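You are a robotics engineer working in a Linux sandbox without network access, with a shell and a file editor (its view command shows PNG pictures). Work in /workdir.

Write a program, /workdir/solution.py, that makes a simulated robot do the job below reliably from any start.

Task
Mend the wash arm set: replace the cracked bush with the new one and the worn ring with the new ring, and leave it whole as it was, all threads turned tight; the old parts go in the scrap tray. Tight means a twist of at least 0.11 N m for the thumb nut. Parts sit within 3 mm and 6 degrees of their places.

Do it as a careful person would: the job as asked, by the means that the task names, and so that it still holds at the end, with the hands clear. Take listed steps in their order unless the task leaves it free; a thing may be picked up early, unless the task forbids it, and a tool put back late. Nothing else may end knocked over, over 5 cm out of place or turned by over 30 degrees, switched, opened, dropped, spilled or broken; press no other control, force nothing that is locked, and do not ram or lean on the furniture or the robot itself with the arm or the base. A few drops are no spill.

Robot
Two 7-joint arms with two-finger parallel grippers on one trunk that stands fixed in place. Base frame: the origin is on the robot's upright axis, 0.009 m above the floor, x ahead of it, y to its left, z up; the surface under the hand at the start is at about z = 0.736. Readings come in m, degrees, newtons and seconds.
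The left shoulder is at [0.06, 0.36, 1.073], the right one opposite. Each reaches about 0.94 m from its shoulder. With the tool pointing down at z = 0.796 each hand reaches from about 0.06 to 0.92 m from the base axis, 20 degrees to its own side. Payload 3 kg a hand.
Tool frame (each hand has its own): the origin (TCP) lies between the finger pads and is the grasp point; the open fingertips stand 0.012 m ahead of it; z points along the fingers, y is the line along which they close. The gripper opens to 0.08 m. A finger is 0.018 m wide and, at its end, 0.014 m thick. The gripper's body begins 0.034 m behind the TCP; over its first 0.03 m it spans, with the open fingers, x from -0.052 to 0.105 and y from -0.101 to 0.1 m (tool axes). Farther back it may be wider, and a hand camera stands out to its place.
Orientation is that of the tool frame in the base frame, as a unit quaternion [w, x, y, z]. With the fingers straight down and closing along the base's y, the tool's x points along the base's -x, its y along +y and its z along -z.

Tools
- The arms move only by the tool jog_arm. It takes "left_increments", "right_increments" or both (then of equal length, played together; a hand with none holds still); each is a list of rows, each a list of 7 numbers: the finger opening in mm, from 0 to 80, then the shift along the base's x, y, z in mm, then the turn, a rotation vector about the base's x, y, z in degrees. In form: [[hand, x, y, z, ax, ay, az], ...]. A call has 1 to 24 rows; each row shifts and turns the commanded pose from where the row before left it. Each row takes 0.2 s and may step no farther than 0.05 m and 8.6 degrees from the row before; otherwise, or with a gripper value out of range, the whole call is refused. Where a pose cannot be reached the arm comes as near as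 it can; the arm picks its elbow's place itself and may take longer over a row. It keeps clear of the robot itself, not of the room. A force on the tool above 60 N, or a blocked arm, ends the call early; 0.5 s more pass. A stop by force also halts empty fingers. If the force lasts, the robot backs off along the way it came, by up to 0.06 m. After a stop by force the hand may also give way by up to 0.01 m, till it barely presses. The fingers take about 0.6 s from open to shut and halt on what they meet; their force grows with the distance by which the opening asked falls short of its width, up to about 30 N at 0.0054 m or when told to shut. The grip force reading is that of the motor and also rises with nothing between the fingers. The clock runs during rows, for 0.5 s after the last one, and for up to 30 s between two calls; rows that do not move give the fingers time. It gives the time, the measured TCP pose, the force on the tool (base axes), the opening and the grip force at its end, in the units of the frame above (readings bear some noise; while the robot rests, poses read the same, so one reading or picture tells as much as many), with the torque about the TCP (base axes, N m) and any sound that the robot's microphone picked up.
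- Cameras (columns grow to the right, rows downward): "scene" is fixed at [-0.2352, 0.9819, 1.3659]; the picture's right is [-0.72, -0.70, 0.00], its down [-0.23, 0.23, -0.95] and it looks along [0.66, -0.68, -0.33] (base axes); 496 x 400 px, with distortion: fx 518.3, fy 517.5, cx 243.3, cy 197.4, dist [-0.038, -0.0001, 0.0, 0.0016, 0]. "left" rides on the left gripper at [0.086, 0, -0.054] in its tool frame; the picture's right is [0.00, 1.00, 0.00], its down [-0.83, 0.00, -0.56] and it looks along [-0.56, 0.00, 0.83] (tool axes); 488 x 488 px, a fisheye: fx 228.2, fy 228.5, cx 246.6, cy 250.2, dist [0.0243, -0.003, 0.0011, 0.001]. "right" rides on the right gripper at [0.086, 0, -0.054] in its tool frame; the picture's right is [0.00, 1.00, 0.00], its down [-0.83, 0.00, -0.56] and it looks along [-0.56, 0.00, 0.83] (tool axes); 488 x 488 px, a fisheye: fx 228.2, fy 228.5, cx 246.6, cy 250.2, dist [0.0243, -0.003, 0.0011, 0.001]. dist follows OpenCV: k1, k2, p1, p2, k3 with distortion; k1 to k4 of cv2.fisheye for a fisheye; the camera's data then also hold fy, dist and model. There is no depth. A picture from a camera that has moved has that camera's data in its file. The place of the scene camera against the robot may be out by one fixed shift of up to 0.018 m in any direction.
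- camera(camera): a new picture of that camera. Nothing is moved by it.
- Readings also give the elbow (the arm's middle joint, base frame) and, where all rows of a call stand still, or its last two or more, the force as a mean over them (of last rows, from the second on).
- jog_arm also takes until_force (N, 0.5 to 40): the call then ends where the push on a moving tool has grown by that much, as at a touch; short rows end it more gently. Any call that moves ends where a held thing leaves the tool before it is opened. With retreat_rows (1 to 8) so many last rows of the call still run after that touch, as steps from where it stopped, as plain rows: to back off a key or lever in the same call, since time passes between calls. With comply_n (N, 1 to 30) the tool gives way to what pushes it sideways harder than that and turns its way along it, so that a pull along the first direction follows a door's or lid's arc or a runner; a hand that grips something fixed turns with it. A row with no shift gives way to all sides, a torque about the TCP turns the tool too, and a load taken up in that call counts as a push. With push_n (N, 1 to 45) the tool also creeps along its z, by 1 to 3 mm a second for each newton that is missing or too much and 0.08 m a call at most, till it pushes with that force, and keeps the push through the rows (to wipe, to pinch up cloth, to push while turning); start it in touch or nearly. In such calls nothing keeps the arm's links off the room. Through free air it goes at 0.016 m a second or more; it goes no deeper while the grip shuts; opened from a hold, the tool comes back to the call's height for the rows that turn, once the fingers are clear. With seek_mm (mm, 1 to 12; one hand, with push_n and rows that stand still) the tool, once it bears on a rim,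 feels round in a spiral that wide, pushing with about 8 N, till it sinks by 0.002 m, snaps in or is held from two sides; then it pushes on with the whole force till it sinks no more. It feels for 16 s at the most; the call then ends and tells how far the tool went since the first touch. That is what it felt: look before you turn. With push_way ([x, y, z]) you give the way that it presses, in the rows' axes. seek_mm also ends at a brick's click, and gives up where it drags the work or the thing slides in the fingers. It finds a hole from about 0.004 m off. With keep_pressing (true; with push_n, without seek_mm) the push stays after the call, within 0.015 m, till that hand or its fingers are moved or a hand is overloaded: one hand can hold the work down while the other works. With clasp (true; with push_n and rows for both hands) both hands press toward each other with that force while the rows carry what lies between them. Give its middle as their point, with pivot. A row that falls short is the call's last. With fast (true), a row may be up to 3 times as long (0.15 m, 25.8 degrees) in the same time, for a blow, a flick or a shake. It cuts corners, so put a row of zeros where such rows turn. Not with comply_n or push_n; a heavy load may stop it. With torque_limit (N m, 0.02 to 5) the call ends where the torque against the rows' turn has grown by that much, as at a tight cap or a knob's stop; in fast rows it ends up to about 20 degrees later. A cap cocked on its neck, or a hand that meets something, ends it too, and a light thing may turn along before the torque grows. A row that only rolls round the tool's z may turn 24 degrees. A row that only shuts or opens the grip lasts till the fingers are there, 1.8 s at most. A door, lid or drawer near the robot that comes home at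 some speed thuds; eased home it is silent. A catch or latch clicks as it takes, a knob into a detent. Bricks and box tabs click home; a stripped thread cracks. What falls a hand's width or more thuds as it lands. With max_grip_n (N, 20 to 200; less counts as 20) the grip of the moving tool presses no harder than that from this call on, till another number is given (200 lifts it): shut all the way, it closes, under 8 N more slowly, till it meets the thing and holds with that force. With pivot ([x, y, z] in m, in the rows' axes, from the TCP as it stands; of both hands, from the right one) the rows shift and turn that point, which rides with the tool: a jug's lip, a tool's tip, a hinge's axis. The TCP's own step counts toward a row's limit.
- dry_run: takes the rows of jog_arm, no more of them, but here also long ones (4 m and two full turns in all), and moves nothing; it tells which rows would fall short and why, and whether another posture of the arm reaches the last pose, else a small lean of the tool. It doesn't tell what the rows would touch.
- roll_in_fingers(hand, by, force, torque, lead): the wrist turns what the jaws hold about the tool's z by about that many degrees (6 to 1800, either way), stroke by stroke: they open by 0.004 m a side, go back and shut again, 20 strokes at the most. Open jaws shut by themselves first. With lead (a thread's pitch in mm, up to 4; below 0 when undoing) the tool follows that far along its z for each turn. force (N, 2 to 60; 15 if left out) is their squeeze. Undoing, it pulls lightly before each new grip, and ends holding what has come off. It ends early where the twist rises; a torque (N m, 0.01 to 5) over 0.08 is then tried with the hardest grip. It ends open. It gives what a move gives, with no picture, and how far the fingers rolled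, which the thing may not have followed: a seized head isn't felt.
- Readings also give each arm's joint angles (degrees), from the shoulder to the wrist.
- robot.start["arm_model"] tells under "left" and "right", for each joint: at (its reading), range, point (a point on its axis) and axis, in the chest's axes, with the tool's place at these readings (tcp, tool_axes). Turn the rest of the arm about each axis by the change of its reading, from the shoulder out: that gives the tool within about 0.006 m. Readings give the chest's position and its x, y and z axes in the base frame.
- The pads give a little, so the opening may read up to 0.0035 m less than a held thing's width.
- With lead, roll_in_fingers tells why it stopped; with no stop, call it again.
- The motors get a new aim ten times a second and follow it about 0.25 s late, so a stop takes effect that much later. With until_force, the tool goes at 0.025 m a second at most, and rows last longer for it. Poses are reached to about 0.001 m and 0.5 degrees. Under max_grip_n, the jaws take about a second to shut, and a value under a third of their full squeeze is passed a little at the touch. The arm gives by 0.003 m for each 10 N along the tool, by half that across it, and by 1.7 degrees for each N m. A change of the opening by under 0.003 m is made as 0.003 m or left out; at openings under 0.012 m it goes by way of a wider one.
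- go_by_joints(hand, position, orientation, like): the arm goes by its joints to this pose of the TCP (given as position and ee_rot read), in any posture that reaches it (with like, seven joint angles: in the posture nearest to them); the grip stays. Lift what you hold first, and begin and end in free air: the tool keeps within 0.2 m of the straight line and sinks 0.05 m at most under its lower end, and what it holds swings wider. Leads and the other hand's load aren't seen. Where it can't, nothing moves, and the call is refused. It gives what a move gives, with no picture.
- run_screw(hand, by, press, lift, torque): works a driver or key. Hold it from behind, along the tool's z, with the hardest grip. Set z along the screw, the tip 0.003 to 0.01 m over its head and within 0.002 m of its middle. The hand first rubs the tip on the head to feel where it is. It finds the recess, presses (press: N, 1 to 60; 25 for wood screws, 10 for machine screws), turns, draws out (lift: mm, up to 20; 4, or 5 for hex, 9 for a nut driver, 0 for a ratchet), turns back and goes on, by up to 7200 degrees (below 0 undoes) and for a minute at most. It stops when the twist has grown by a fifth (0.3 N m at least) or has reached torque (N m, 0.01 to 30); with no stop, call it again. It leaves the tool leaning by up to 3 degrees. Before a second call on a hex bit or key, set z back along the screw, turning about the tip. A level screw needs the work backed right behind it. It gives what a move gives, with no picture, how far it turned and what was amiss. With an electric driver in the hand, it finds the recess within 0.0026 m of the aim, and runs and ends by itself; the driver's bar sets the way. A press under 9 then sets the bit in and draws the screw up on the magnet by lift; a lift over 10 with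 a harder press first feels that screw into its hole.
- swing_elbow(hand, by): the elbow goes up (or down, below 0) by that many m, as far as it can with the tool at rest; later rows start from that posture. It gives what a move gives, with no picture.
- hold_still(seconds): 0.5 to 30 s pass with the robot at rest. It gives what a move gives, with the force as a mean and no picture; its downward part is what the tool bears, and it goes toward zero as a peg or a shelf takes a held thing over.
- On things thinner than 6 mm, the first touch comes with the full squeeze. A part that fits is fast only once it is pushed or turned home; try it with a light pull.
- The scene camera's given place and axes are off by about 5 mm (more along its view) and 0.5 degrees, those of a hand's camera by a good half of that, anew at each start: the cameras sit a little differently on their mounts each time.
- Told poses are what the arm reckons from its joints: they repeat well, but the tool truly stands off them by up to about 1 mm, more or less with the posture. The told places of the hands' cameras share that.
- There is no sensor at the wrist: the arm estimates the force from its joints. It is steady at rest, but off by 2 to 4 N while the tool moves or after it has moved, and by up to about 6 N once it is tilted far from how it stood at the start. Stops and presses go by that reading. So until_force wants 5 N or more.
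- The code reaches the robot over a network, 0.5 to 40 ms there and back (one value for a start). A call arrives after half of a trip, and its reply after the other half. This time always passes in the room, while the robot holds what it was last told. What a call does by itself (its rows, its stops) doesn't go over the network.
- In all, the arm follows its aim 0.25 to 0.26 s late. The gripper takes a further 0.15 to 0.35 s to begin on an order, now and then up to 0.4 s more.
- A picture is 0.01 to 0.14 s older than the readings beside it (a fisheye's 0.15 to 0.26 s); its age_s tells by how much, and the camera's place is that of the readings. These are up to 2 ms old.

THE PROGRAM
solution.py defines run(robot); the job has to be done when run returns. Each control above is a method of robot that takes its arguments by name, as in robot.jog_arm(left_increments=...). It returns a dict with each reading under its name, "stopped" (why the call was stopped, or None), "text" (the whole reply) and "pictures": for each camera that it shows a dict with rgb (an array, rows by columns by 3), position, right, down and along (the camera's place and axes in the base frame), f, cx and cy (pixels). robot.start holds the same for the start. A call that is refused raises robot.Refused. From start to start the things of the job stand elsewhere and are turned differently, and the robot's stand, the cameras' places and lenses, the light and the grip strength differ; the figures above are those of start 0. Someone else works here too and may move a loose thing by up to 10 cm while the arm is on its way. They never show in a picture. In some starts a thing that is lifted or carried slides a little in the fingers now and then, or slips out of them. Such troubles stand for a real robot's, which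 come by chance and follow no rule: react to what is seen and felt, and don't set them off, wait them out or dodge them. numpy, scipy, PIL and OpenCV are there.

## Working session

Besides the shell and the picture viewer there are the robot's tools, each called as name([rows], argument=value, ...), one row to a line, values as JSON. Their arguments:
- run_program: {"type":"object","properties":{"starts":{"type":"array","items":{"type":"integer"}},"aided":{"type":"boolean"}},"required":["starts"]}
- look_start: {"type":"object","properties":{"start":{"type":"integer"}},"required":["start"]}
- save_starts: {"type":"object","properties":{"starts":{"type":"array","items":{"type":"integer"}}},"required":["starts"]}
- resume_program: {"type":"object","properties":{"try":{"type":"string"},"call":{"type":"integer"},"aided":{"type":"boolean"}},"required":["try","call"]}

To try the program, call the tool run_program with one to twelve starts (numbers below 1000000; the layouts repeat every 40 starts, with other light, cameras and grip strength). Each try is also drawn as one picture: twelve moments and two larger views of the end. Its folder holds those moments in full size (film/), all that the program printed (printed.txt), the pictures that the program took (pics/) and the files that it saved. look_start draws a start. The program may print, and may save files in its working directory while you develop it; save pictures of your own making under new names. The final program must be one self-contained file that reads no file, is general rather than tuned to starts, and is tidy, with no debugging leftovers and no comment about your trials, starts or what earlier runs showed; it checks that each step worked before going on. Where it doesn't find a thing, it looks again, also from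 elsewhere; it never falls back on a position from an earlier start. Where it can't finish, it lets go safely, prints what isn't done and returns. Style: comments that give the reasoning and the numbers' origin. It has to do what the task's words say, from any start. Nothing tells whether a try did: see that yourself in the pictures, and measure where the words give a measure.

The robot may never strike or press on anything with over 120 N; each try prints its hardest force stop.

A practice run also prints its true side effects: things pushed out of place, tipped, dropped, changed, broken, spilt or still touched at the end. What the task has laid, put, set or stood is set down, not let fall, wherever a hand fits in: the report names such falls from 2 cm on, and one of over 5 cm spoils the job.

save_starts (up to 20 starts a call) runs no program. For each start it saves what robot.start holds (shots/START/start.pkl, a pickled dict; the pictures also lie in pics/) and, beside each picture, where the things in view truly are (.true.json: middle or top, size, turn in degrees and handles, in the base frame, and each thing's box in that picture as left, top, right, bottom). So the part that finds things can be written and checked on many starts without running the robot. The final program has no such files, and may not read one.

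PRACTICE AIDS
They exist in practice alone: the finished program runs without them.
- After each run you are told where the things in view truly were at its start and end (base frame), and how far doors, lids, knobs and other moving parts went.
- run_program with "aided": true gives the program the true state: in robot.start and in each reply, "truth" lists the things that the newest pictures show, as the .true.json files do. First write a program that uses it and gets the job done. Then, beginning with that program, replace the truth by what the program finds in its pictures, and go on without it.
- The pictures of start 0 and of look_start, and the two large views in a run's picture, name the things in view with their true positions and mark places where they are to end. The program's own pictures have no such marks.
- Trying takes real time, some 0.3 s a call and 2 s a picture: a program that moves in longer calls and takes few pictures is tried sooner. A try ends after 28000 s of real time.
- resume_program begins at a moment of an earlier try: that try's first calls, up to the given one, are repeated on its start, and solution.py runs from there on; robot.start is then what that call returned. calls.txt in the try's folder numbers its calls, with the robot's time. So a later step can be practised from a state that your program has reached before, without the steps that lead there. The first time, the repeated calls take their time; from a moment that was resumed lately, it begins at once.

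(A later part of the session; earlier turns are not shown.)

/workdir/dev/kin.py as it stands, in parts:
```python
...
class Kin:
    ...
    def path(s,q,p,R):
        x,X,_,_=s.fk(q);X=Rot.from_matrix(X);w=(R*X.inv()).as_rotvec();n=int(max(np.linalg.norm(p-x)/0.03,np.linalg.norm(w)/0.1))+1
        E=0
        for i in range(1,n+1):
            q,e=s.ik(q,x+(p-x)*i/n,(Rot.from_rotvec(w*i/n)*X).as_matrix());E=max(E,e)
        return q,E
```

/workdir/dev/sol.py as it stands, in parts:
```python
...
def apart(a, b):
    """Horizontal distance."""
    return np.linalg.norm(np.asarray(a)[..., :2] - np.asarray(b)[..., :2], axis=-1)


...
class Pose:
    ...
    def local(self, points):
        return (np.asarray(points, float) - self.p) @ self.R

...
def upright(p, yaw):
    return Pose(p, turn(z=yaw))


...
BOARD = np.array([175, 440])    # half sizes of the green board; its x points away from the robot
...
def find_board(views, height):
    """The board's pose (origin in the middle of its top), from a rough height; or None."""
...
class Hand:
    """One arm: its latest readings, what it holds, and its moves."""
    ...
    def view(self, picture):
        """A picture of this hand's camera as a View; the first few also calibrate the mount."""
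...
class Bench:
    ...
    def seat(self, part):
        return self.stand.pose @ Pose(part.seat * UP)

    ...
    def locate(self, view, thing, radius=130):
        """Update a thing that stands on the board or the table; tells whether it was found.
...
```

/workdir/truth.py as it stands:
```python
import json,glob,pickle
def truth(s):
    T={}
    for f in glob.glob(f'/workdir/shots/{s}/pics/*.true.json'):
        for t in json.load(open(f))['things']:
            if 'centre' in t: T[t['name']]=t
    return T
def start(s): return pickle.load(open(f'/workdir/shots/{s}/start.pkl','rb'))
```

```bash
cd /workdir/dev && cat > o1.py <<'EOF'
"offline: start-picture perception on all saved starts"
import sys;sys.path.insert(0,'..')
from truth import *
import sol,time
from sol import *
np.set_printoptions(suppress=True,precision=1,linewidth=220)
class Fake:
    def __init__(s,n): s.start=start(n)
F=sol.fit;last=[]
def f2(*a,**k):
    r=F(*a,**k);last.append(r);return r
sol.fit=f2
for s in map(int,sys.argv[1:]) if sys.argv[1:] else range(40):
    t0=time.process_time();r=Fake(s);T=truth(s);H=[Hand(r,k) for k in('left','right')];last.clear()
    V=[h.view(r.start['pictures'][h.side]) for h in H];o=f'{s:2d} fing {last[0].match:.2f} {last[1].match:.2f}'
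    S=upright(1000*np.array(T['cracked bush']['centre'])-[0,0,48],T['grey wash arm']['yaw']+90);last.clear()
    b=find_board(V,750)
    if not b: print(o,'NO BOARD',[l.match for l in last]);continue
    o+=f' board {S.local(b.p)+[30,0,0]} {b.yaw-S.yaw:.1f} '+'/'.join(f'{l.match:.2f}' for l in last);B=Bench(b);V.sort(key=lambda v:apart(v.camera.p,b.p))
    for th,n,rad in((B.stand,'cracked bush',300),(B.tray,'scrap tray',480),(B.new_bush,'new bush',480),(B.new_ring,'new ring',480)):
        last.clear();k=next((i for i,v in enumerate(V) if B.locate(v,th,rad)),None);ms=sorted((l.match for l in last),reverse=True)
        if k is None: o+=f' | {th.name[-5:]} NONE {ms[0]:.2f}'
        elif n in T: o+=f" | {th.name[-5:]} v{k} {apart(th.pose.p,1000*np.array(T[n]['centre'])):.1f} {[l.match for l in last if apart(l.pose.p,th.pose.p)<.01][0]:.2f}"
        if th is B.stand and k is not None:
            B.stack=[B.old_bush,B.wash_arm,B.old_ring,B.rinse_arm,B.nut]
            for p in B.stack:p.pose=B.seat(p)
    print(o,f'{time.process_time()-t0:.1f}s')
EOF
OMP_NUM_THREADS=1 python3 o1.py
```

```text
 0 fing 0.92 0.91 board [-2.2 -1.2 -1.3] 0.1 0.75/0.27 | stand v0 2.4 0.78 |  tray v0 6.6 0.78 |  bush v0 1.4 0.92 |  ring v0 2.2 0.96 4.3s
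 1 fing 0.87 0.90 board [-1.4 -0.6 -1.3] 0.2 0.66/0.40 | stand v0 257.1 0.59 |  tray v0 2.5 0.64 |  bush v0 2.8 0.82 |  ring v0 2.5 0.79 4.3s
 2 fing 0.91 0.86 board [-1.9 -1.8 -3.2] 0.5 0.60/0.28 | stand v0 256.6 0.59 |  tray v0 3.1 0.78 |  bush v0 2.2 0.81 |  ring v0 3.5 0.93 4.3s
 3 fing 0.95 0.93 board [-1.2  1.  -0.9] -0.3 0.74/0.24 | stand v0 256.1 0.66 |  tray v0 4.3 0.82 |  bush v0 2.5 0.78 |  ring v0 2.6 0.94 4.3s
 4 fing 0.96 0.90 board [-2.1 -0.6 -1.9] 0.3 0.67/0.27 | stand v0 234.2 0.67 |  tray v0 23.6 0.66 |  bush v0 0.8 0.77 |  ring v0 0.8 0.79 4.1s
 5 fing 0.91 0.94 board [-2.9 -2.3 -2.6] -0.3 0.71/0.35 | stand v0 259.5 0.67 |  tray v0 0.6 0.79 |  bush v0 0.7 0.82 |  ring v0 0.2 0.71 4.2s
 6 fing 0.92 0.91 board [-0.1 -1.7 -1.3] 0.1 0.56/0.27 | stand v0 258.5 0.60 |  tray v0 3.8 0.74 |  bush v0 8.0 0.78 |  ring v0 2.3 0.74 4.1s
 7 fing 0.84 0.89 board [-0.5 -2.4  0. ] 0.2 0.68/0.48 | stand v0 2.9 0.69 |  tray v0 0.6 0.71 |  bush v0 4.6 0.84 |  ring v0 4.3 0.81 4.2s
 8 fing 0.87 0.95 board [-6.3 -0.7 -0.6] -0.2 0.71/0.45 | stand v0 247.5 0.67 |  bush v0 4.0 0.82 |  ring v0 2.0 0.69 4.1s
 9 fing 0.87 0.95 board [ 1.1 -2.8 -1.9] -0.1 0.68 | stand v0 264.4 0.60 |  tray v0 4.3 0.73 |  bush v0 3.1 0.80 |  ring v0 3.3 0.80 4.0s
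10 fing 0.93 0.93 board [-0.2  0.3 -1.3] 0.5 0.79/0.22 | stand v0 259.0 0.64 |  tray v0 2.7 0.77 |  bush v0 2.1 0.85 |  ring v0 0.4 0.85 4.0s
11 fing 0.89 0.92 board [-1.9 -1.1 -1.8] -0.3 0.81/0.46 | stand v0 2.4 0.72 |  tray v0 4.1 0.72 |  bush v0 2.1 0.76 |  ring v0 1.4 0.69 4.1s
12 fing 0.85 0.92 board [ 0.7  0.6 -2. ] 0.3 0.58/0.29 | stand v0 262.6 0.62 |  tray v0 2.9 0.72 |  bush v0 1.6 0.84 |  ring v0 2.8 0.92 4.1s
13 fing 0.95 0.91 board [-2.5 -1.3 -2.7] -0.2 0.84 | stand v0 259.6 0.59 |  tray v0 4.9 0.71 |  bush v0 2.4 0.79 |  ring v0 1.6 0.88 4.2s
14 fing 0.92 0.94 board [-3.5 -2.8 -2.9] 0.3 0.75/0.26 | stand v0 253.9 0.72 |  tray v0 7.9 0.86 |  bush v0 3.7 0.79 |  ring v0 4.5 0.88 4.2s
15 fing 0.84 0.87 board [-0.7  0.8 -2.7] 0.1 0.57/0.35 | stand v0 262.6 0.59 |  tray v0 2.7 0.82 |  bush v0 6.5 0.70 |  ring v0 6.7 0.74 4.2s
16 fing 0.89 0.88 board [-2.5  0.2 -2. ] -0.5 0.77/0.35 | stand v0 256.7 0.66 |  tray v0 4.5 0.84 |  bush v0 0.2 0.90 |  ring v0 2.8 0.87 4.0s
17 fing 0.87 0.90 board [-4.1 -5.   0.1] -0.0 0.79/0.36 | stand v0 4.5 0.70 |  tray v0 5.0 0.74 |  bush v0 3.7 0.74 |  ring v0 2.6 0.71 4.4s
18 fing 0.81 0.91 board [-0.9 -0.7 -1.1] 0.6 0.73 | stand v0 260.1 0.70 |  tray v0 1.7 0.68 |  bush v0 1.0 0.82 |  ring v0 0.9 0.73 4.3s
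19 fing 0.91 0.91 board [-2.3  1.3 -1.8] 0.2 0.66/0.33 | stand v0 4.0 0.61 |  tray v0 4.9 0.71 |  bush v0 6.5 0.77 |  ring v0 4.5 0.87 4.4s
20 fing 0.94 0.93 board [-1.9 -1.2 -2. ] 0.2 0.75/0.39 | stand v0 257.6 0.62 |  tray v0 5.0 0.78 |  bush v0 1.8 0.79 |  ring v0 3.3 0.94 4.4s
21 fing 0.92 0.93 board [-2.8 -1.2 -2.2] -0.4 0.80/0.43 | stand v0 255.9 0.62 |  tray v0 5.9 0.82 |  bush v0 2.2 0.76 |  ring v0 1.6 0.79 4.5s
22 fing 0.93 0.93 board [-1.8 -0.5 -1.1] 0.6 0.73/0.36 | stand v0 237.0 0.72 |  tray v0 1.3 0.68 |  bush v0 1.5 0.86 |  ring v0 0.8 0.77 4.4s
23 fing 0.90 0.96 board [-1.1 -2.  -1.4] -0.0 0.73/0.27 | stand v0 261.3 0.62 |  tray v0 2.0 0.84 |  bush v0 3.0 0.94 |  ring v0 5.3 0.57 4.4s
24 fing 0.91 0.92 board [ 0.3  0.1 -1.3] -0.5 0.66/0.44 | stand v0 262.1 0.64 |  tray v0 12.6 0.77 |  bush v0 1.1 0.74 |  ring v0 2.2 0.70 4.5s
25 fing 0.83 0.93 board [-3.6  0.1 -2.9] 0.1 0.85/0.29 | stand v0 235.5 0.60 |  tray v0 4.5 0.68 |  bush v0 2.7 0.75 |  ring v0 1.6 0.77 4.5s
26 fing 0.91 0.91 board [-0.2 -1.6 -1.2] 0.1 0.67/0.22 | stand v0 256.3 0.62 |  tray v0 5.8 0.83 |  bush v0 1.2 0.81 |  ring v0 0.6 0.86 4.5s
27 fing 0.86 0.86 board [-0.7 -1.2 -2.1] -0.1 0.62/0.40 | stand v0 239.1 0.70 |  tray v0 11.7 0.72 |  bush v0 7.2 0.89 |  ring v0 1.3 0.82 4.5s
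28 fing 0.92 0.91 board [ 1.1 -0.8 -0.2] -0.0 0.65 | stand v0 260.5 0.62 |  tray v1 3.0 0.74 |  bush v0 6.9 0.87 |  ring v0 5.0 0.87 7.4s
29 fing 0.93 0.94 board [-0.5 -1.3 -1.7] 0.3 0.73/0.37 | stand v0 260.3 0.60 |  tray v0 1.4 0.84 |  bush v0 2.6 0.85 |  ring v0 0.8 0.89 4.3s
30 fing 0.91 0.95 board [-1.1 -1.8 -3.3] 0.0 0.74/0.31 | stand v0 255.4 0.80 |  tray v0 44.2 0.63 |  bush v0 2.2 0.76 |  ring v0 3.2 0.71 4.3s
31 fing 0.86 0.92 board [-0.5 -2.4 -1.9] -0.3 0.77/0.47 | stand v0 259.4 0.63 |  tray v0 13.2 0.72 |  bush v0 4.7 0.61 |  ring v0 2.2 0.81 4.3s
32 fing 0.92 0.94 board [-1.2 -1.2 -1.3] -0.1 0.82/0.28 | stand v0 237.7 0.68 |  tray v0 19.2 0.62 |  bush v0 0.9 0.73 |  ring v0 6.0 0.54 4.2s
33 fing 0.89 0.91 board [-2.3  2.2  1.3] 0.5 0.57/0.40 | stand v0 4.7 0.79 |  tray v0 7.5 0.79 |  bush v0 3.3 0.90 |  ring v0 3.5 0.93 4.2s
34 fing 0.87 0.93 board [-0.9 -1.4 -2.2] -0.1 0.79/0.37 | stand v0 261.5 0.66 |  tray v0 4.9 0.66 |  bush v0 1.3 0.76 |  ring v0 2.4 0.70 4.2s
35 fing 0.91 0.92 board [-3.3 -0.3 -1. ] 0.4 0.67/0.36 | stand v0 235.8 0.58 |  tray v0 4.4 0.72 |  bush v0 2.8 0.84 |  ring v0 2.7 0.87 4.3s
36 fing 0.85 0.93 board [-1.9 -2.9 -1.1] -0.2 0.79/0.23 | stand v0 259.0 0.63 |  tray v0 5.5 0.68 |  bush v0 3.9 0.74 |  ring v0 5.1 0.67 4.6s
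37 fing 0.88 0.95 board [-0.  -1.8 -1.1] 0.4 0.67/0.32 | stand v0 237.3 0.52 |  tray v0 6.5 0.73 |  bush v0 2.3 0.74 |  ring v0 1.5 0.75 4.3s
38 fing 0.89 0.93 board [-2.3 -0.9 -0.4] 0.0 0.83/0.29 | stand v0 260.1 0.66 |  tray v0 4.0 0.58 |  bush v0 478.9 0.47 |  ring v0 1.1 0.81 4.3s
39 fing 0.91 0.93 board [ 1.4  0.3 -2.7] 0.7 0.67/0.46 | stand v0 242.0 0.58 |  tray v0 4.7 0.79 |  bush v0 2.8 0.87 |  ring v0 2.9 0.89 4.2s
```

```bash
cd /workdir; ls; ls dev; wc -l dev/sol.py; sed -n 1,520p dev/sol.py
```

```text
dev
pics
runs
shots
solution.py
start0
truth.py
base.py
base2.py
base3.py
e1.py
e2.py
e3.py
e4.py
e5.py
e6.py
e7.py
e8.py
geo.py
k1.py
kin.py
mont.py
o1.py
sol.py
t1.py
t10.py
t2.py
t3.py
t4.py
t5.py
t5b.py
t5c.py
t6.py
t7.py
t8.py
t9.py
v1.py
1422 dev/sol.py
"""Mend the wash arm set: swap its cracked bush and worn ring for the new ones.

The set is a stack on the spindle of a loose stand. From the foot up: bush, grey
wash arm, ring, steel rinse arm, thumb nut. The hand nearer to the stand strips the
stack and builds it up again. The other hand fetches and carries what the first
cannot reach; a part changes hands, or grips, by being laid down on the green board.

Everything is found in the hand cameras, by fitting the edges of a model to the
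picture. Nothing is trusted to stay put: each part is looked at right before it is
gripped, and its place in the fingers is measured before it is set down.

Lengths are in mm, angles in degrees and forces in N. The sizes of the things were
measured in calibrated pictures; those of the hand come from the robot's data.
"""
import time
from dataclasses import dataclass, field, replace
from functools import lru_cache
from typing import Callable, NamedTuple

import cv2
import numpy as np
from scipy.spatial.transform import Rotation

CARRY = 166        # TCP over the board in transit: a held part passes 10 over the nut
CLOSE_LOOK = 55    # height over the grip from which a lying part is measured
LEAN = 47          # tool lean at which the palm passes the spindle to reach the bush
MARGIN = 3         # least gap to anything that is not to be touched
TOUCH = 7          # a touch: over the force estimate's error of 2 to 4 N
SETTLE = 0.45      # s: a picture is up to 0.26 s old, and the arm sways a little longer
PITCH = 1.25       # the stud's M8 thread
TIGHT = 0.18       # N m: the 0.11 asked for, and a margin for the wrist's estimate
STROKE = 264       # one turn of the wrist on the nut, of the 328 that its joint has
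ATTEMPTS = 8       # grips that one part may take on its way, changes of hand included

UP = np.array([0.0, 0.0, 1.0])


class Mishap(Exception):
    """A step went wrong in a way that a fresh look and another attempt can mend."""


class Stuck(Exception):
    """The job cannot go on."""


# ---------------------------------------------------------------------------------
# Geometry
# ---------------------------------------------------------------------------------

def turn(x=0.0, y=0.0, z=0.0):
    """The matrix of a rotation vector."""
    return cv2.Rodrigues(np.radians([float(x), y, z]))[0]


def turn_vector(matrix):
    return Rotation.from_matrix(matrix).as_rotvec(degrees=True)


def wrap(angle, period=360):
    return (angle + period / 2) % period - period / 2


def apart(a, b):
    """Horizontal distance."""
    return np.linalg.norm(np.asarray(a)[..., :2] - np.asarray(b)[..., :2], axis=-1)


def grid(*axes):
    return np.stack(np.meshgrid(*axes, indexing="ij"), -1).reshape(-1, len(axes)).astype(float)


class Pose:
    """A frame: its origin p and its axes R."""

    def __init__(self, p=(0, 0, 0), R=np.eye(3)):
        self.p, self.R = np.array(p, float), R

    def world(self, points):
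        return np.asarray(points, float) @ self.R.T + self.p

    def local(self, points):
        return (np.asarray(points, float) - self.p) @ self.R

    def __matmul__(self, other):
        return Pose(self.world(other.p), self.R @ other.R)

    def inverse(self):
        return Pose(-self.p @ self.R, self.R.T)

    def nudged(self, by):
        """Shifted by by[:3] and turned by by[3:], both in its own axes."""
        return self @ Pose(by[:3], turn(*by[3:]))

    @property
    def yaw(self):
        return np.degrees(np.arctan2(-self.R[0, 1], self.R[1, 1]))

    @property
    def tilt(self):
        return np.degrees(np.arccos(min(1, self.R[2, 2])))


def upright(p, yaw):
    return Pose(p, turn(z=yaw))


class Solid(NamedTuple):
    """A box, or the upright cylinder that fills it."""
    low: tuple
    high: tuple
    round: bool = False

    def gap(self, points):
        """How far points stay from it as they come down from above."""
        low, high = np.array(self.low), np.array(self.high)
        off, half = abs(points[:, :2] - (low + high)[:2] / 2), (high - low)[:2] / 2
        beside = np.hypot(*off.T) - half[0] if self.round else (off - half).max(1)
        return np.maximum(beside, points[:, 2] - high[2]).min()

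    def hides(self, eye, points):
        """Which of the points lie behind it."""
        rays = points - eye + 1e-9
        a, b = (self.low - eye) / rays, (self.high - eye) / rays
        enter, leave = np.minimum(a, b).max(-1), np.maximum(a, b).min(-1)
        return (enter < leave) & (0 < leave) & (leave < 0.99)

    def points(self):
        """Points throughout it, closer together than the spindle is thick."""
        if self.round:
            return np.vstack([circle(self.high[0], z, 16)[:, :3] for z in (self.low[2], self.high[2])])
        return grid(*(np.linspace(a, b, int((b - a) / 14) + 2) for a, b in zip(self.low, self.high)))


def block(half_x, half_y, z0, z1):
    return Solid((-half_x, -half_y, z0), (half_x, half_y, z1))


def post(radius, z0, z1):
    return Solid((-radius, -radius, z0), (radius, radius, z1), True)


# ---------------------------------------------------------------------------------
# Models. An outline is an array of edge points, each followed by the edge's
# direction, as seen from an eye. A thing's origin is the middle of its foot, and
# its x runs along its long side.
# ---------------------------------------------------------------------------------

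def line(a, b, step=3.0):
    a, b = np.array(a, float), np.array(b, float)
    length = np.linalg.norm(b - a)
    count = max(2, int(length / step))
    along = (np.arange(count)[:, None] + 0.5) / count
    return np.hstack([a + along * (b - a), np.tile((b - a) / length, (count, 1))])


def circle(radius, z, count=48, x=0):
    angle = np.arange(count) * 2 * np.pi / count
    out = np.column_stack([np.cos(angle), np.sin(angle), np.zeros(count)])
    return np.hstack([radius * out + (x, 0, z), np.cross(UP, out)])


def both_ends(edges):
    """The edges, and the same again half a turn round."""
    edges = np.vstack(edges)
    return np.vstack([edges, edges * (-1, -1, 1, -1, -1, 1)])


def rectangle(x, y, z, step=4):
    return both_ends([line((x, -y, z), (x, y, z), step), line((x, y, z), (-x, y, z), step)])


def grazing(eye, radius, side):
    """Where a ray from the eye grazes a circle round the origin, in the plane."""
    angle = np.arctan2(eye[1], eye[0]) + side * np.arccos(min(1, radius / np.hypot(*eye)))
    return radius * np.array([np.cos(angle), np.sin(angle)])


def drum(eye, radius, z0, z1, bore):
    """An upright cylinder with a bore: its top, its flanks and the near side of its foot."""
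    edges = [circle(radius, z1), circle(bore, z1, 24)]
    if np.hypot(*eye[:2]) > 1.5 * radius:
        foot = circle(radius, z0)
        edges.append(foot[foot[:, :2] @ eye[:2] > radius ** 2])
        for side in (1, -1):
            flank = grazing(eye[:2], radius, side)
            edges.append(line((*flank, z0), (*flank, z1), 2))
    return np.vstack(edges)


def rod(eye, stations, z0, z1, rounding):
    """Both flanks of a level bar with rounded corners; stations are (x, half width)."""
    edges = []
    for side in (1, -1):
        ends = []
        for x, half in stations:
            z = z0 + rounding if side * eye[1] > half else z1 - rounding
            corner = np.array([side * (half - rounding), z])
            ends.append((x, *(corner + grazing(eye[1:] - corner, rounding, -side))))
        edges += [line(a, b, 4) for a, b in zip(ends, ends[1:])]
    return np.vstack(edges)


def wash_arm_outline(eye):
    blade = [rod(eye, [(26, 17.2), (60, 19), (144, 11.4)], 2, 19.5, 4),
             line((149.6, -7, 15), (149.6, 7, 15), 1.2)]
    for x, y in ((50, 0), (80, 3), (110, 0), (135, 3)):     # the nozzles' slots
        blade += [line((x + side, y - 3, 21), (x + side, y + 3, 21), 2) for side in (1, -1)]
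    return np.vstack([both_ends(blade), drum(eye, 25, 0, 28, 9)])


def rinse_arm_outline(eye):
    half = [rod(eye, [(20, 7), (128, 7)], 1.5, 15.5, 7),
            rod(eye, [(131, 8), (139, 8)], 0.5, 16.5, 2),
            line((140, -6, 14.5), (140, 6, 14.5), 1.2)]
    half += [circle(5, 14.5, 12, x) for x in (45, 78, 111)]  # the brass nozzles
    return np.vstack([both_ends(half), drum(eye, 18, 0, 22, 9)])


def finger_outline(opening):
    """The black pads and white fingers as the hand's own camera sees them, in tool axes."""
    ends = np.array([[(9, 9.2, -4), (9, 9.2, 8)], [(9, 14.1, -4), (9, 14.1, 8)],
                     [(9, 1, 9), (9, 8, 9)], [(-9, 1, -5.5), (-9, 7, -5.5)],
                     [(7, 9.2, -4.8), (-7, 9.2, -4.8)], [(9, 15.3, -6), (9, 24.9, -20)]])
    ends[..., 1] += opening / 2
    return np.vstack([line(*(pair * (1, side, 1)), 1.2) for pair in ends for side in (1, -1)])


def hand_solids(opening):
    """In tool axes: palm, wrist, the box opposite the camera, and the splayed fingers."""
    solids = [block(20, 102, -100, -33), block(45, 45, -200, -100),
              Solid((-53, -18, -100), (-20, 18, -44))]
    for side in (1, -1):
        for inner, outer, z0, z1 in ((0, 14.5, -5, 12), (3, 21, -14, -5), (9, 28, -33, -14)):
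            y0, y1 = sorted(side * (opening / 2 + y) for y in (inner, outer))
            solids.append(Solid((-10, y0, z0), (10, y1, z1)))
    return solids


@lru_cache
def hand_points(opening):
    camera = Solid((20, -24, -100), (112, 24, -46))
    return np.vstack([solid.points() for solid in hand_solids(opening) + [camera]])


@dataclass(eq=False)
class Thing:
    name: str
    outline: Callable
    solids: list
    patch: np.ndarray     # level points on its upper side that show its colour
    colour: tuple         # logs of red to green, blue to green and green to the board's
    long: bool = True     # whether its yaw matters
    pose: Pose = field(default=None, kw_only=True)


@dataclass(eq=False)
class Part(Thing):
    width: float = 0      # between the jaws
    seat: float = 0       # its foot over the board when it sits on the spindle
    grip: float = 16      # TCP over its foot: the fingertips, 12 lower, stay off the board
    back: float = 0       # TCP from its bore, towards the camera
    lean: float = 0       # of the tool, at the spindle

    @property
    def height(self):
        return max(solid.high[2] for solid in self.solids)


def round_part(name, colour, radius, height, bore=9, neck=0, **handling):
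    return Part(name, lambda eye: drum(eye, radius, neck, height, bore), [post(radius, 0, height)],
                circle((radius + bore) / 2, height, 16)[:, :3], colour, False, 2 * radius, **handling)


def make_bush(name, colour):
    return round_part(name, colour, 21, 16, seat=40, grip=16.5, lean=LEAN)


def make_ring(name, colour):
    # Any lower, and the palm would stand on the stud while the ring is in its seat.
    return round_part(name, colour, 15, 14, seat=84, grip=16.5)


def make_nut():
    return round_part("thumb nut", (0.02, -0.02, -0.75), 18, 18, bore=4, neck=5, seat=121)


def make_wash_arm():
    # Its hub sits too deep for the fingers, so it is held by a blade, so far out
    # that the box on the hand's back passes the spindle by 8.
    patch = both_ends([line((30, y, 17), (140, y, 17), 12) for y in (-8, 8)])[:, :3]
    return Part("grey wash arm", wash_arm_outline, [post(25, 0, 28), block(150, 19, 2, 22)], patch,
                (-0.03, 0.02, -0.3), width=38, seat=56, grip=14.5, back=69)


def make_rinse_arm():
    # Steel mirrors whatever is round it; only the brass nozzles have a colour of their own.
    patch = both_ends([circle(2, 15, 4, x) for x in (45, 78, 111)])[:, :3]
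    return Part("steel rinse arm", rinse_arm_outline, [post(18, 0, 22), block(140, 8, 0, 21)], patch,
                (0.15, -0.65, -0.35), width=36, seat=98, grip=15)


def make_stand():
    base = rectangle(74.3, 58.8, 12.4)      # the plate's top face, inside its bevel
    return Thing("stand", lambda eye: base, [block(75, 60, 0, 13), post(14, 0, 40), post(8, 0, 133)],
                 rectangle(66, 50, 12.4, 12)[:, :3], (0.02, -0.06, 0.1))


def make_tray():
    rim = rectangle(65, 50, 30)
    walls = [Solid((-65, y, 0), (65, y + 4, 30)) for y in (-50, 46)]
    walls += [Solid((x, -50, 0), (x + 4, 50, 30)) for x in (-65, 61)]
    return Thing("scrap tray", lambda eye: rim, walls, rectangle(58, 43, 30, 12)[:, :3], (0.72, -0.12, -0.5))


BOARD = np.array([175, 440])    # half sizes of the green board; its x points away from the robot
BOARD_THICKNESS = 6
BOARD_COLOUR = (-0.39, -0.29)   # its logs of red and blue to green where grey things look grey
TRAY_FLOOR = 4
# Other things stand behind the board and beside it, so the hand keeps out of there.
OFF_LIMITS = [Solid((178, -250, 0), (500, 250, 280)), Solid((-100, -800, 0), (300, -435, 150))]


# ---------------------------------------------------------------------------------
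# Vision
# ---------------------------------------------------------------------------------

def sample(image, pixels):
    pixels = np.asarray(pixels, np.float32)
    values = cv2.remap(image, pixels.reshape(len(pixels), -1, 2), None, cv2.INTER_LINEAR)
    return values.reshape(pixels.shape[:-1] + image.shape[2:])


def gradients(image):
    return cv2.Scharr(image, -1, 1, 0) / 32, cv2.Scharr(image, -1, 0, 1) / 32


def edge_directions(log_image, blur):
    """Each pixel's edge direction as cosine and sine of twice its angle.

    Contrast beyond 3 % a pixel counts no more, so that faint edges weigh as much as
    glaring ones, and grain next to nothing.
    """
    gx, gy = gradients(log_image)
    tensor = np.dstack([(gy * gy - gx * gx).sum(2), -2 * (gx * gy).sum(2), (gx * gx + gy * gy).sum(2)])
    tensor = cv2.GaussianBlur(tensor, (0, 0), blur)
    return tensor[..., :2] / (tensor[..., 2:] + 0.03 ** 2)


def doubled(directions):
    angle = 2 * np.arctan2(directions[..., 1], directions[..., 0])
    return np.stack([np.cos(angle), np.sin(angle)], -1)


def is_green(log_colours):
    red, green, blue = np.moveaxis(log_colours, -1, 0)
    return (green - red > 0.14) & (green - blue > 0.1) & (green > np.log(45))


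class View:
    """A picture from a hand's camera. mount corrects the camera's told place, in tool axes."""

    def __init__(self, picture, tool, opening, mount):
        self.lens, self.tool, self.opening = picture, tool, opening
        axes = np.column_stack([picture["right"], picture["down"], picture["along"]])
        self.told = tool.inverse() @ Pose(1000 * np.asarray(picture["position"]), axes)
        self.set_mount(mount)
        image = cv2.GaussianBlur(np.asarray(picture["rgb"], np.float32), (0, 0), 0.7)
        self.gradients = gradients(image)
        self.log = np.log(image + 5)
        # Exposure and colour cast change from picture to picture; the board is the reference.
        green = self.log[is_green(self.log)]
        self.grey = (np.median(green, 0) - np.insert(BOARD_COLOUR, 1, 0) if len(green) > 2000
                     else np.log([140.0] * 3))

    def set_mount(self, mount):
        self.mount, self.camera = mount, self.tool @ mount @ self.told

    def project(self, points):
        lens, seen = self.lens, self.camera.local(points)
        off_axis = np.hypot(seen[..., 0], seen[..., 1]) + 1e-9
        angle = np.arctan2(off_axis, seen[..., 2])
        scale = angle * np.polyval([*lens["dist"][::-1], 1], angle ** 2) / off_axis
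        return seen[..., :2] * scale[..., None] * (lens["f"], lens["fy"]) + (lens["cx"], lens["cy"])

    def sees(self, points, blockers=()):
        """Which points lie in the image circle, behind neither the hand nor a (pose, solids)."""
        pixels, size = self.project(points), len(self.log)
        seen = (apart(pixels, (self.lens["cx"], self.lens["cy"])) < 0.52 * size)
        seen &= (abs(pixels - size / 2) < size / 2 - 4).all(-1)
        for pose, solids in [(self.tool, hand_solids(self.opening)), *blockers]:
            eye, local = pose.local(self.camera.p), pose.local(points[seen])
            seen[seen] = ~np.any([solid.hides(eye, local) for solid in solids], 0)
        return seen

    def likeness(self, log_colours, colour):
        """From 0 to 1. Strong colours vary more with the light, and brightness most."""
        red, green, blue = np.moveaxis(log_colours - self.grey, -1, 0)
        spread = np.append(0.13 + 0.3 * np.abs(colour[:2]), 0.45)
        off = (np.stack([red - green, blue - green, green], -1) - colour) / spread
        return np.exp(-0.5 * (off ** 2).sum(-1))

    def nearest_edges(self, points, directions, reach):
        """For each model point the best edge within reach pixels: its pixel, normal and weight."""
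        pixels = self.project(points)
        normals = (self.project(points + 0.1 * directions) - pixels)[:, ::-1] * (-1, 1)
        normals /= np.linalg.norm(normals, axis=1, keepdims=True) + 1e-12
        offsets = np.arange(-reach - 0.5, reach + 0.6, 0.5)
        across = pixels[:, None] + offsets[:, None] * normals[:, None]
        slope = sum(sample(g, across) * normals[:, None, k, None] for k, g in enumerate(self.gradients))
        slope = cv2.GaussianBlur(np.linalg.norm(slope, axis=-1), (3, 1), 0)
        before, at, after = slope[:, :-2], slope[:, 1:-1], slope[:, 2:]
        peaks = at * ((at > before) & (at >= after)) * np.exp(-(offsets[1:-1] / reach) ** 2)
        best = np.arange(len(points)), peaks.argmax(1)
        before, at, after, found = before[best], at[best], after[best], peaks[best] > 0
        offset = offsets[best[1] + 1] + found * 0.25 * (before - after) / np.minimum(before - 2 * at + after, -1e-6)
        # Grain makes slopes of 1 to 2 grey levels a pixel.
        return pixels + offset[:, None] * normals, normals, found * at ** 2 / (at ** 2 + 2.5 ** 2)

    def plan(self, centre, radius, cell):
        """A level square of points round centre, the colours seen there and which are seen."""
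        axis = np.arange(-(radius // cell), radius // cell + 1) * cell
        points = centre + np.dstack([*np.meshgrid(axis, axis), np.zeros((len(axis),) * 2)])
        seen = cv2.resize(np.float32(self.sees(points[::3, ::3])), points.shape[:2]) > 0.9
        return points, sample(self.log, self.project(points)), seen

    def candidates(self, thing, centre, radius, count=4):
        """Likely poses of an upright thing within radius of centre, at centre's height.

        The picture is flattened onto the level of the thing's upper side. There it
        looks the same wherever it lies, so one template of edges and colour finds it.
        """
        cell, level = 2.0, thing.patch[0, 2]
        edges = thing.outline(np.array([0.1, 0, 1000]))
        edges = edges[abs(edges[:, 2] - level) < 7]
        rim = int(np.hypot(*edges[:, :2].T).max() / cell) + 1
        points, colours, seen = self.plan(centre + level * UP, radius + rim * cell, cell)
        layers = np.dstack([edge_directions(colours, 0.7), self.likeness(colours, thing.colour)])
        layers = np.float32(layers * seen[..., None])
        yaws = np.arange(0, 180, 2.0) if thing.long else [self.tool.yaw]
        scores = []
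        for yaw in yaws:
            template, axes = np.zeros((2 * rim + 1, 2 * rim + 1, 3), np.float32), turn(z=yaw)
            x, y = np.rint(edges[:, :3] @ axes.T / cell).astype(int).T[:2] + rim
            np.add.at(template[..., :2], (y, x), doubled(edges[:, 3:] @ axes.T) / len(edges))
            x, y = np.rint(thing.patch @ axes.T / cell).astype(int).T[:2] + rim
            np.add.at(template[..., 2], (y, x), 0.6 / len(x))
            scores.append(cv2.matchTemplate(layers, template, cv2.TM_CCORR))
        score, best_yaw, points = np.max(scores, 0), np.argmax(scores, 0), points[rim:-rim, rim:-rim]
        poses = []
        for _ in range(count):
            at = np.unravel_index(score.argmax(), score.shape)
            poses.append(upright(points[at] - level * UP, yaws[best_yaw[at]]))
            score[apart(points, points[at]) < 12] = -1
        return poses


class Fit(NamedTuple):
    pose: Pose
    match: float      # the share of the visible outline that lies on an edge
    visible: float    # the share of the outline that is in view


def fit(views, outline, pose, play, solids=(), blockers=(), reaches=(8, 5, 3, 2), mount_play=(0,) * 6):
    """Move an outline onto the edges in the views.

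    play is the expected error of pose, as three shifts and three turns in its own axes;
    0 fixes one. mount_play frees the views' mount in the same way. solids are the
    thing's own, which hide parts of its outline. Each round looks for edges in a
    narrower band, and edges that disagree with the rest lose their weight.
    """
    play, mounts = np.array([*play, *mount_play], float), [view.mount for view in views]
    free, state, pairs = np.flatnonzero(play), np.zeros(12), []

    def misses(state):
        placed = pose.nudged(state[:6])
        for view, mount in zip(views, mounts):
            view.set_mount(mount.nudged(state[6:]))
        return np.concatenate([((view.project(placed.world(points)) - pixels) * normals).sum(1)
                               for view, points, pixels, normals, _ in pairs])

    for reach in reaches:
        placed, pairs, shares = pose.nudged(state[:6]), [], []
        for view in views:
            edges = outline(placed.local(view.camera.p))
            seen = view.sees(placed.world(edges[:, :3]), [*blockers, *([(placed, solids)] if solids else [])])
            shares.append(seen.mean())
            if seen.sum() > 12:
                points, directions = edges[seen, :3], edges[seen, 3:] @ placed.R.T
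                pairs.append((view, points, *view.nearest_edges(placed.world(points), directions, reach)))
        if not pairs:
            return Fit(placed, 0, 0)
        strength, miss = np.concatenate([pair[-1] for pair in pairs]), misses(state)
        slopes = np.column_stack([(misses(state + 0.05 * np.eye(12)[k]) - miss) / 0.05 for k in free])
        step = np.zeros(len(free))
        for scale in np.geomspace(reach / 2, max(0.5, reach / 6), 6):
            weighted = slopes.T * strength / (1 + ((miss + slopes @ step) / scale) ** 2) ** 2
            step = -np.linalg.solve(weighted @ slopes + np.diag(play[free] ** -2),
                                    weighted @ miss + state[free] / play[free] ** 2)
        state[free] += step
        miss = misses(state)
    return Fit(pose.nudged(state[:6]), np.mean(strength * np.exp(-miss ** 2)), np.mean(shares))


def sight_fingers(view):
    """Where the fingers appear to be, as a nudge of the tool, or None if they can't be made out.

    The camera sits up to 8 mm off its told place. The fingers are always in the picture
    and their true place is known, so they tell that error.
    """
    edges = finger_outline(view.opening)
    shifts = grid(np.arange(-9, 10, 3), np.arange(-9, 10), np.arange(-9, 10)) @ turn(y=36).T  # x along the view
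    points = view.tool.world(edges[:, :3] + shifts[:, None])
    pixels = view.project(points)
    expected = doubled(view.project(points + 0.1 * edges[:, 3:] @ view.tool.R.T) - pixels)
    agreement = (sample(edge_directions(view.log, 1.3), pixels) * expected).sum(-1).mean(1)
    guess = view.tool @ Pose(shifts[agreement.argmax()])
    opening, view.opening = view.opening, 1000     # the fingers are not in their own way
    found = fit([view], lambda eye: edges, guess, (3, 3, 3, 0.3, 0, 0.3), reaches=(4, 3, 2))
    view.opening = opening
    seen = view.tool.inverse() @ found.pose
```

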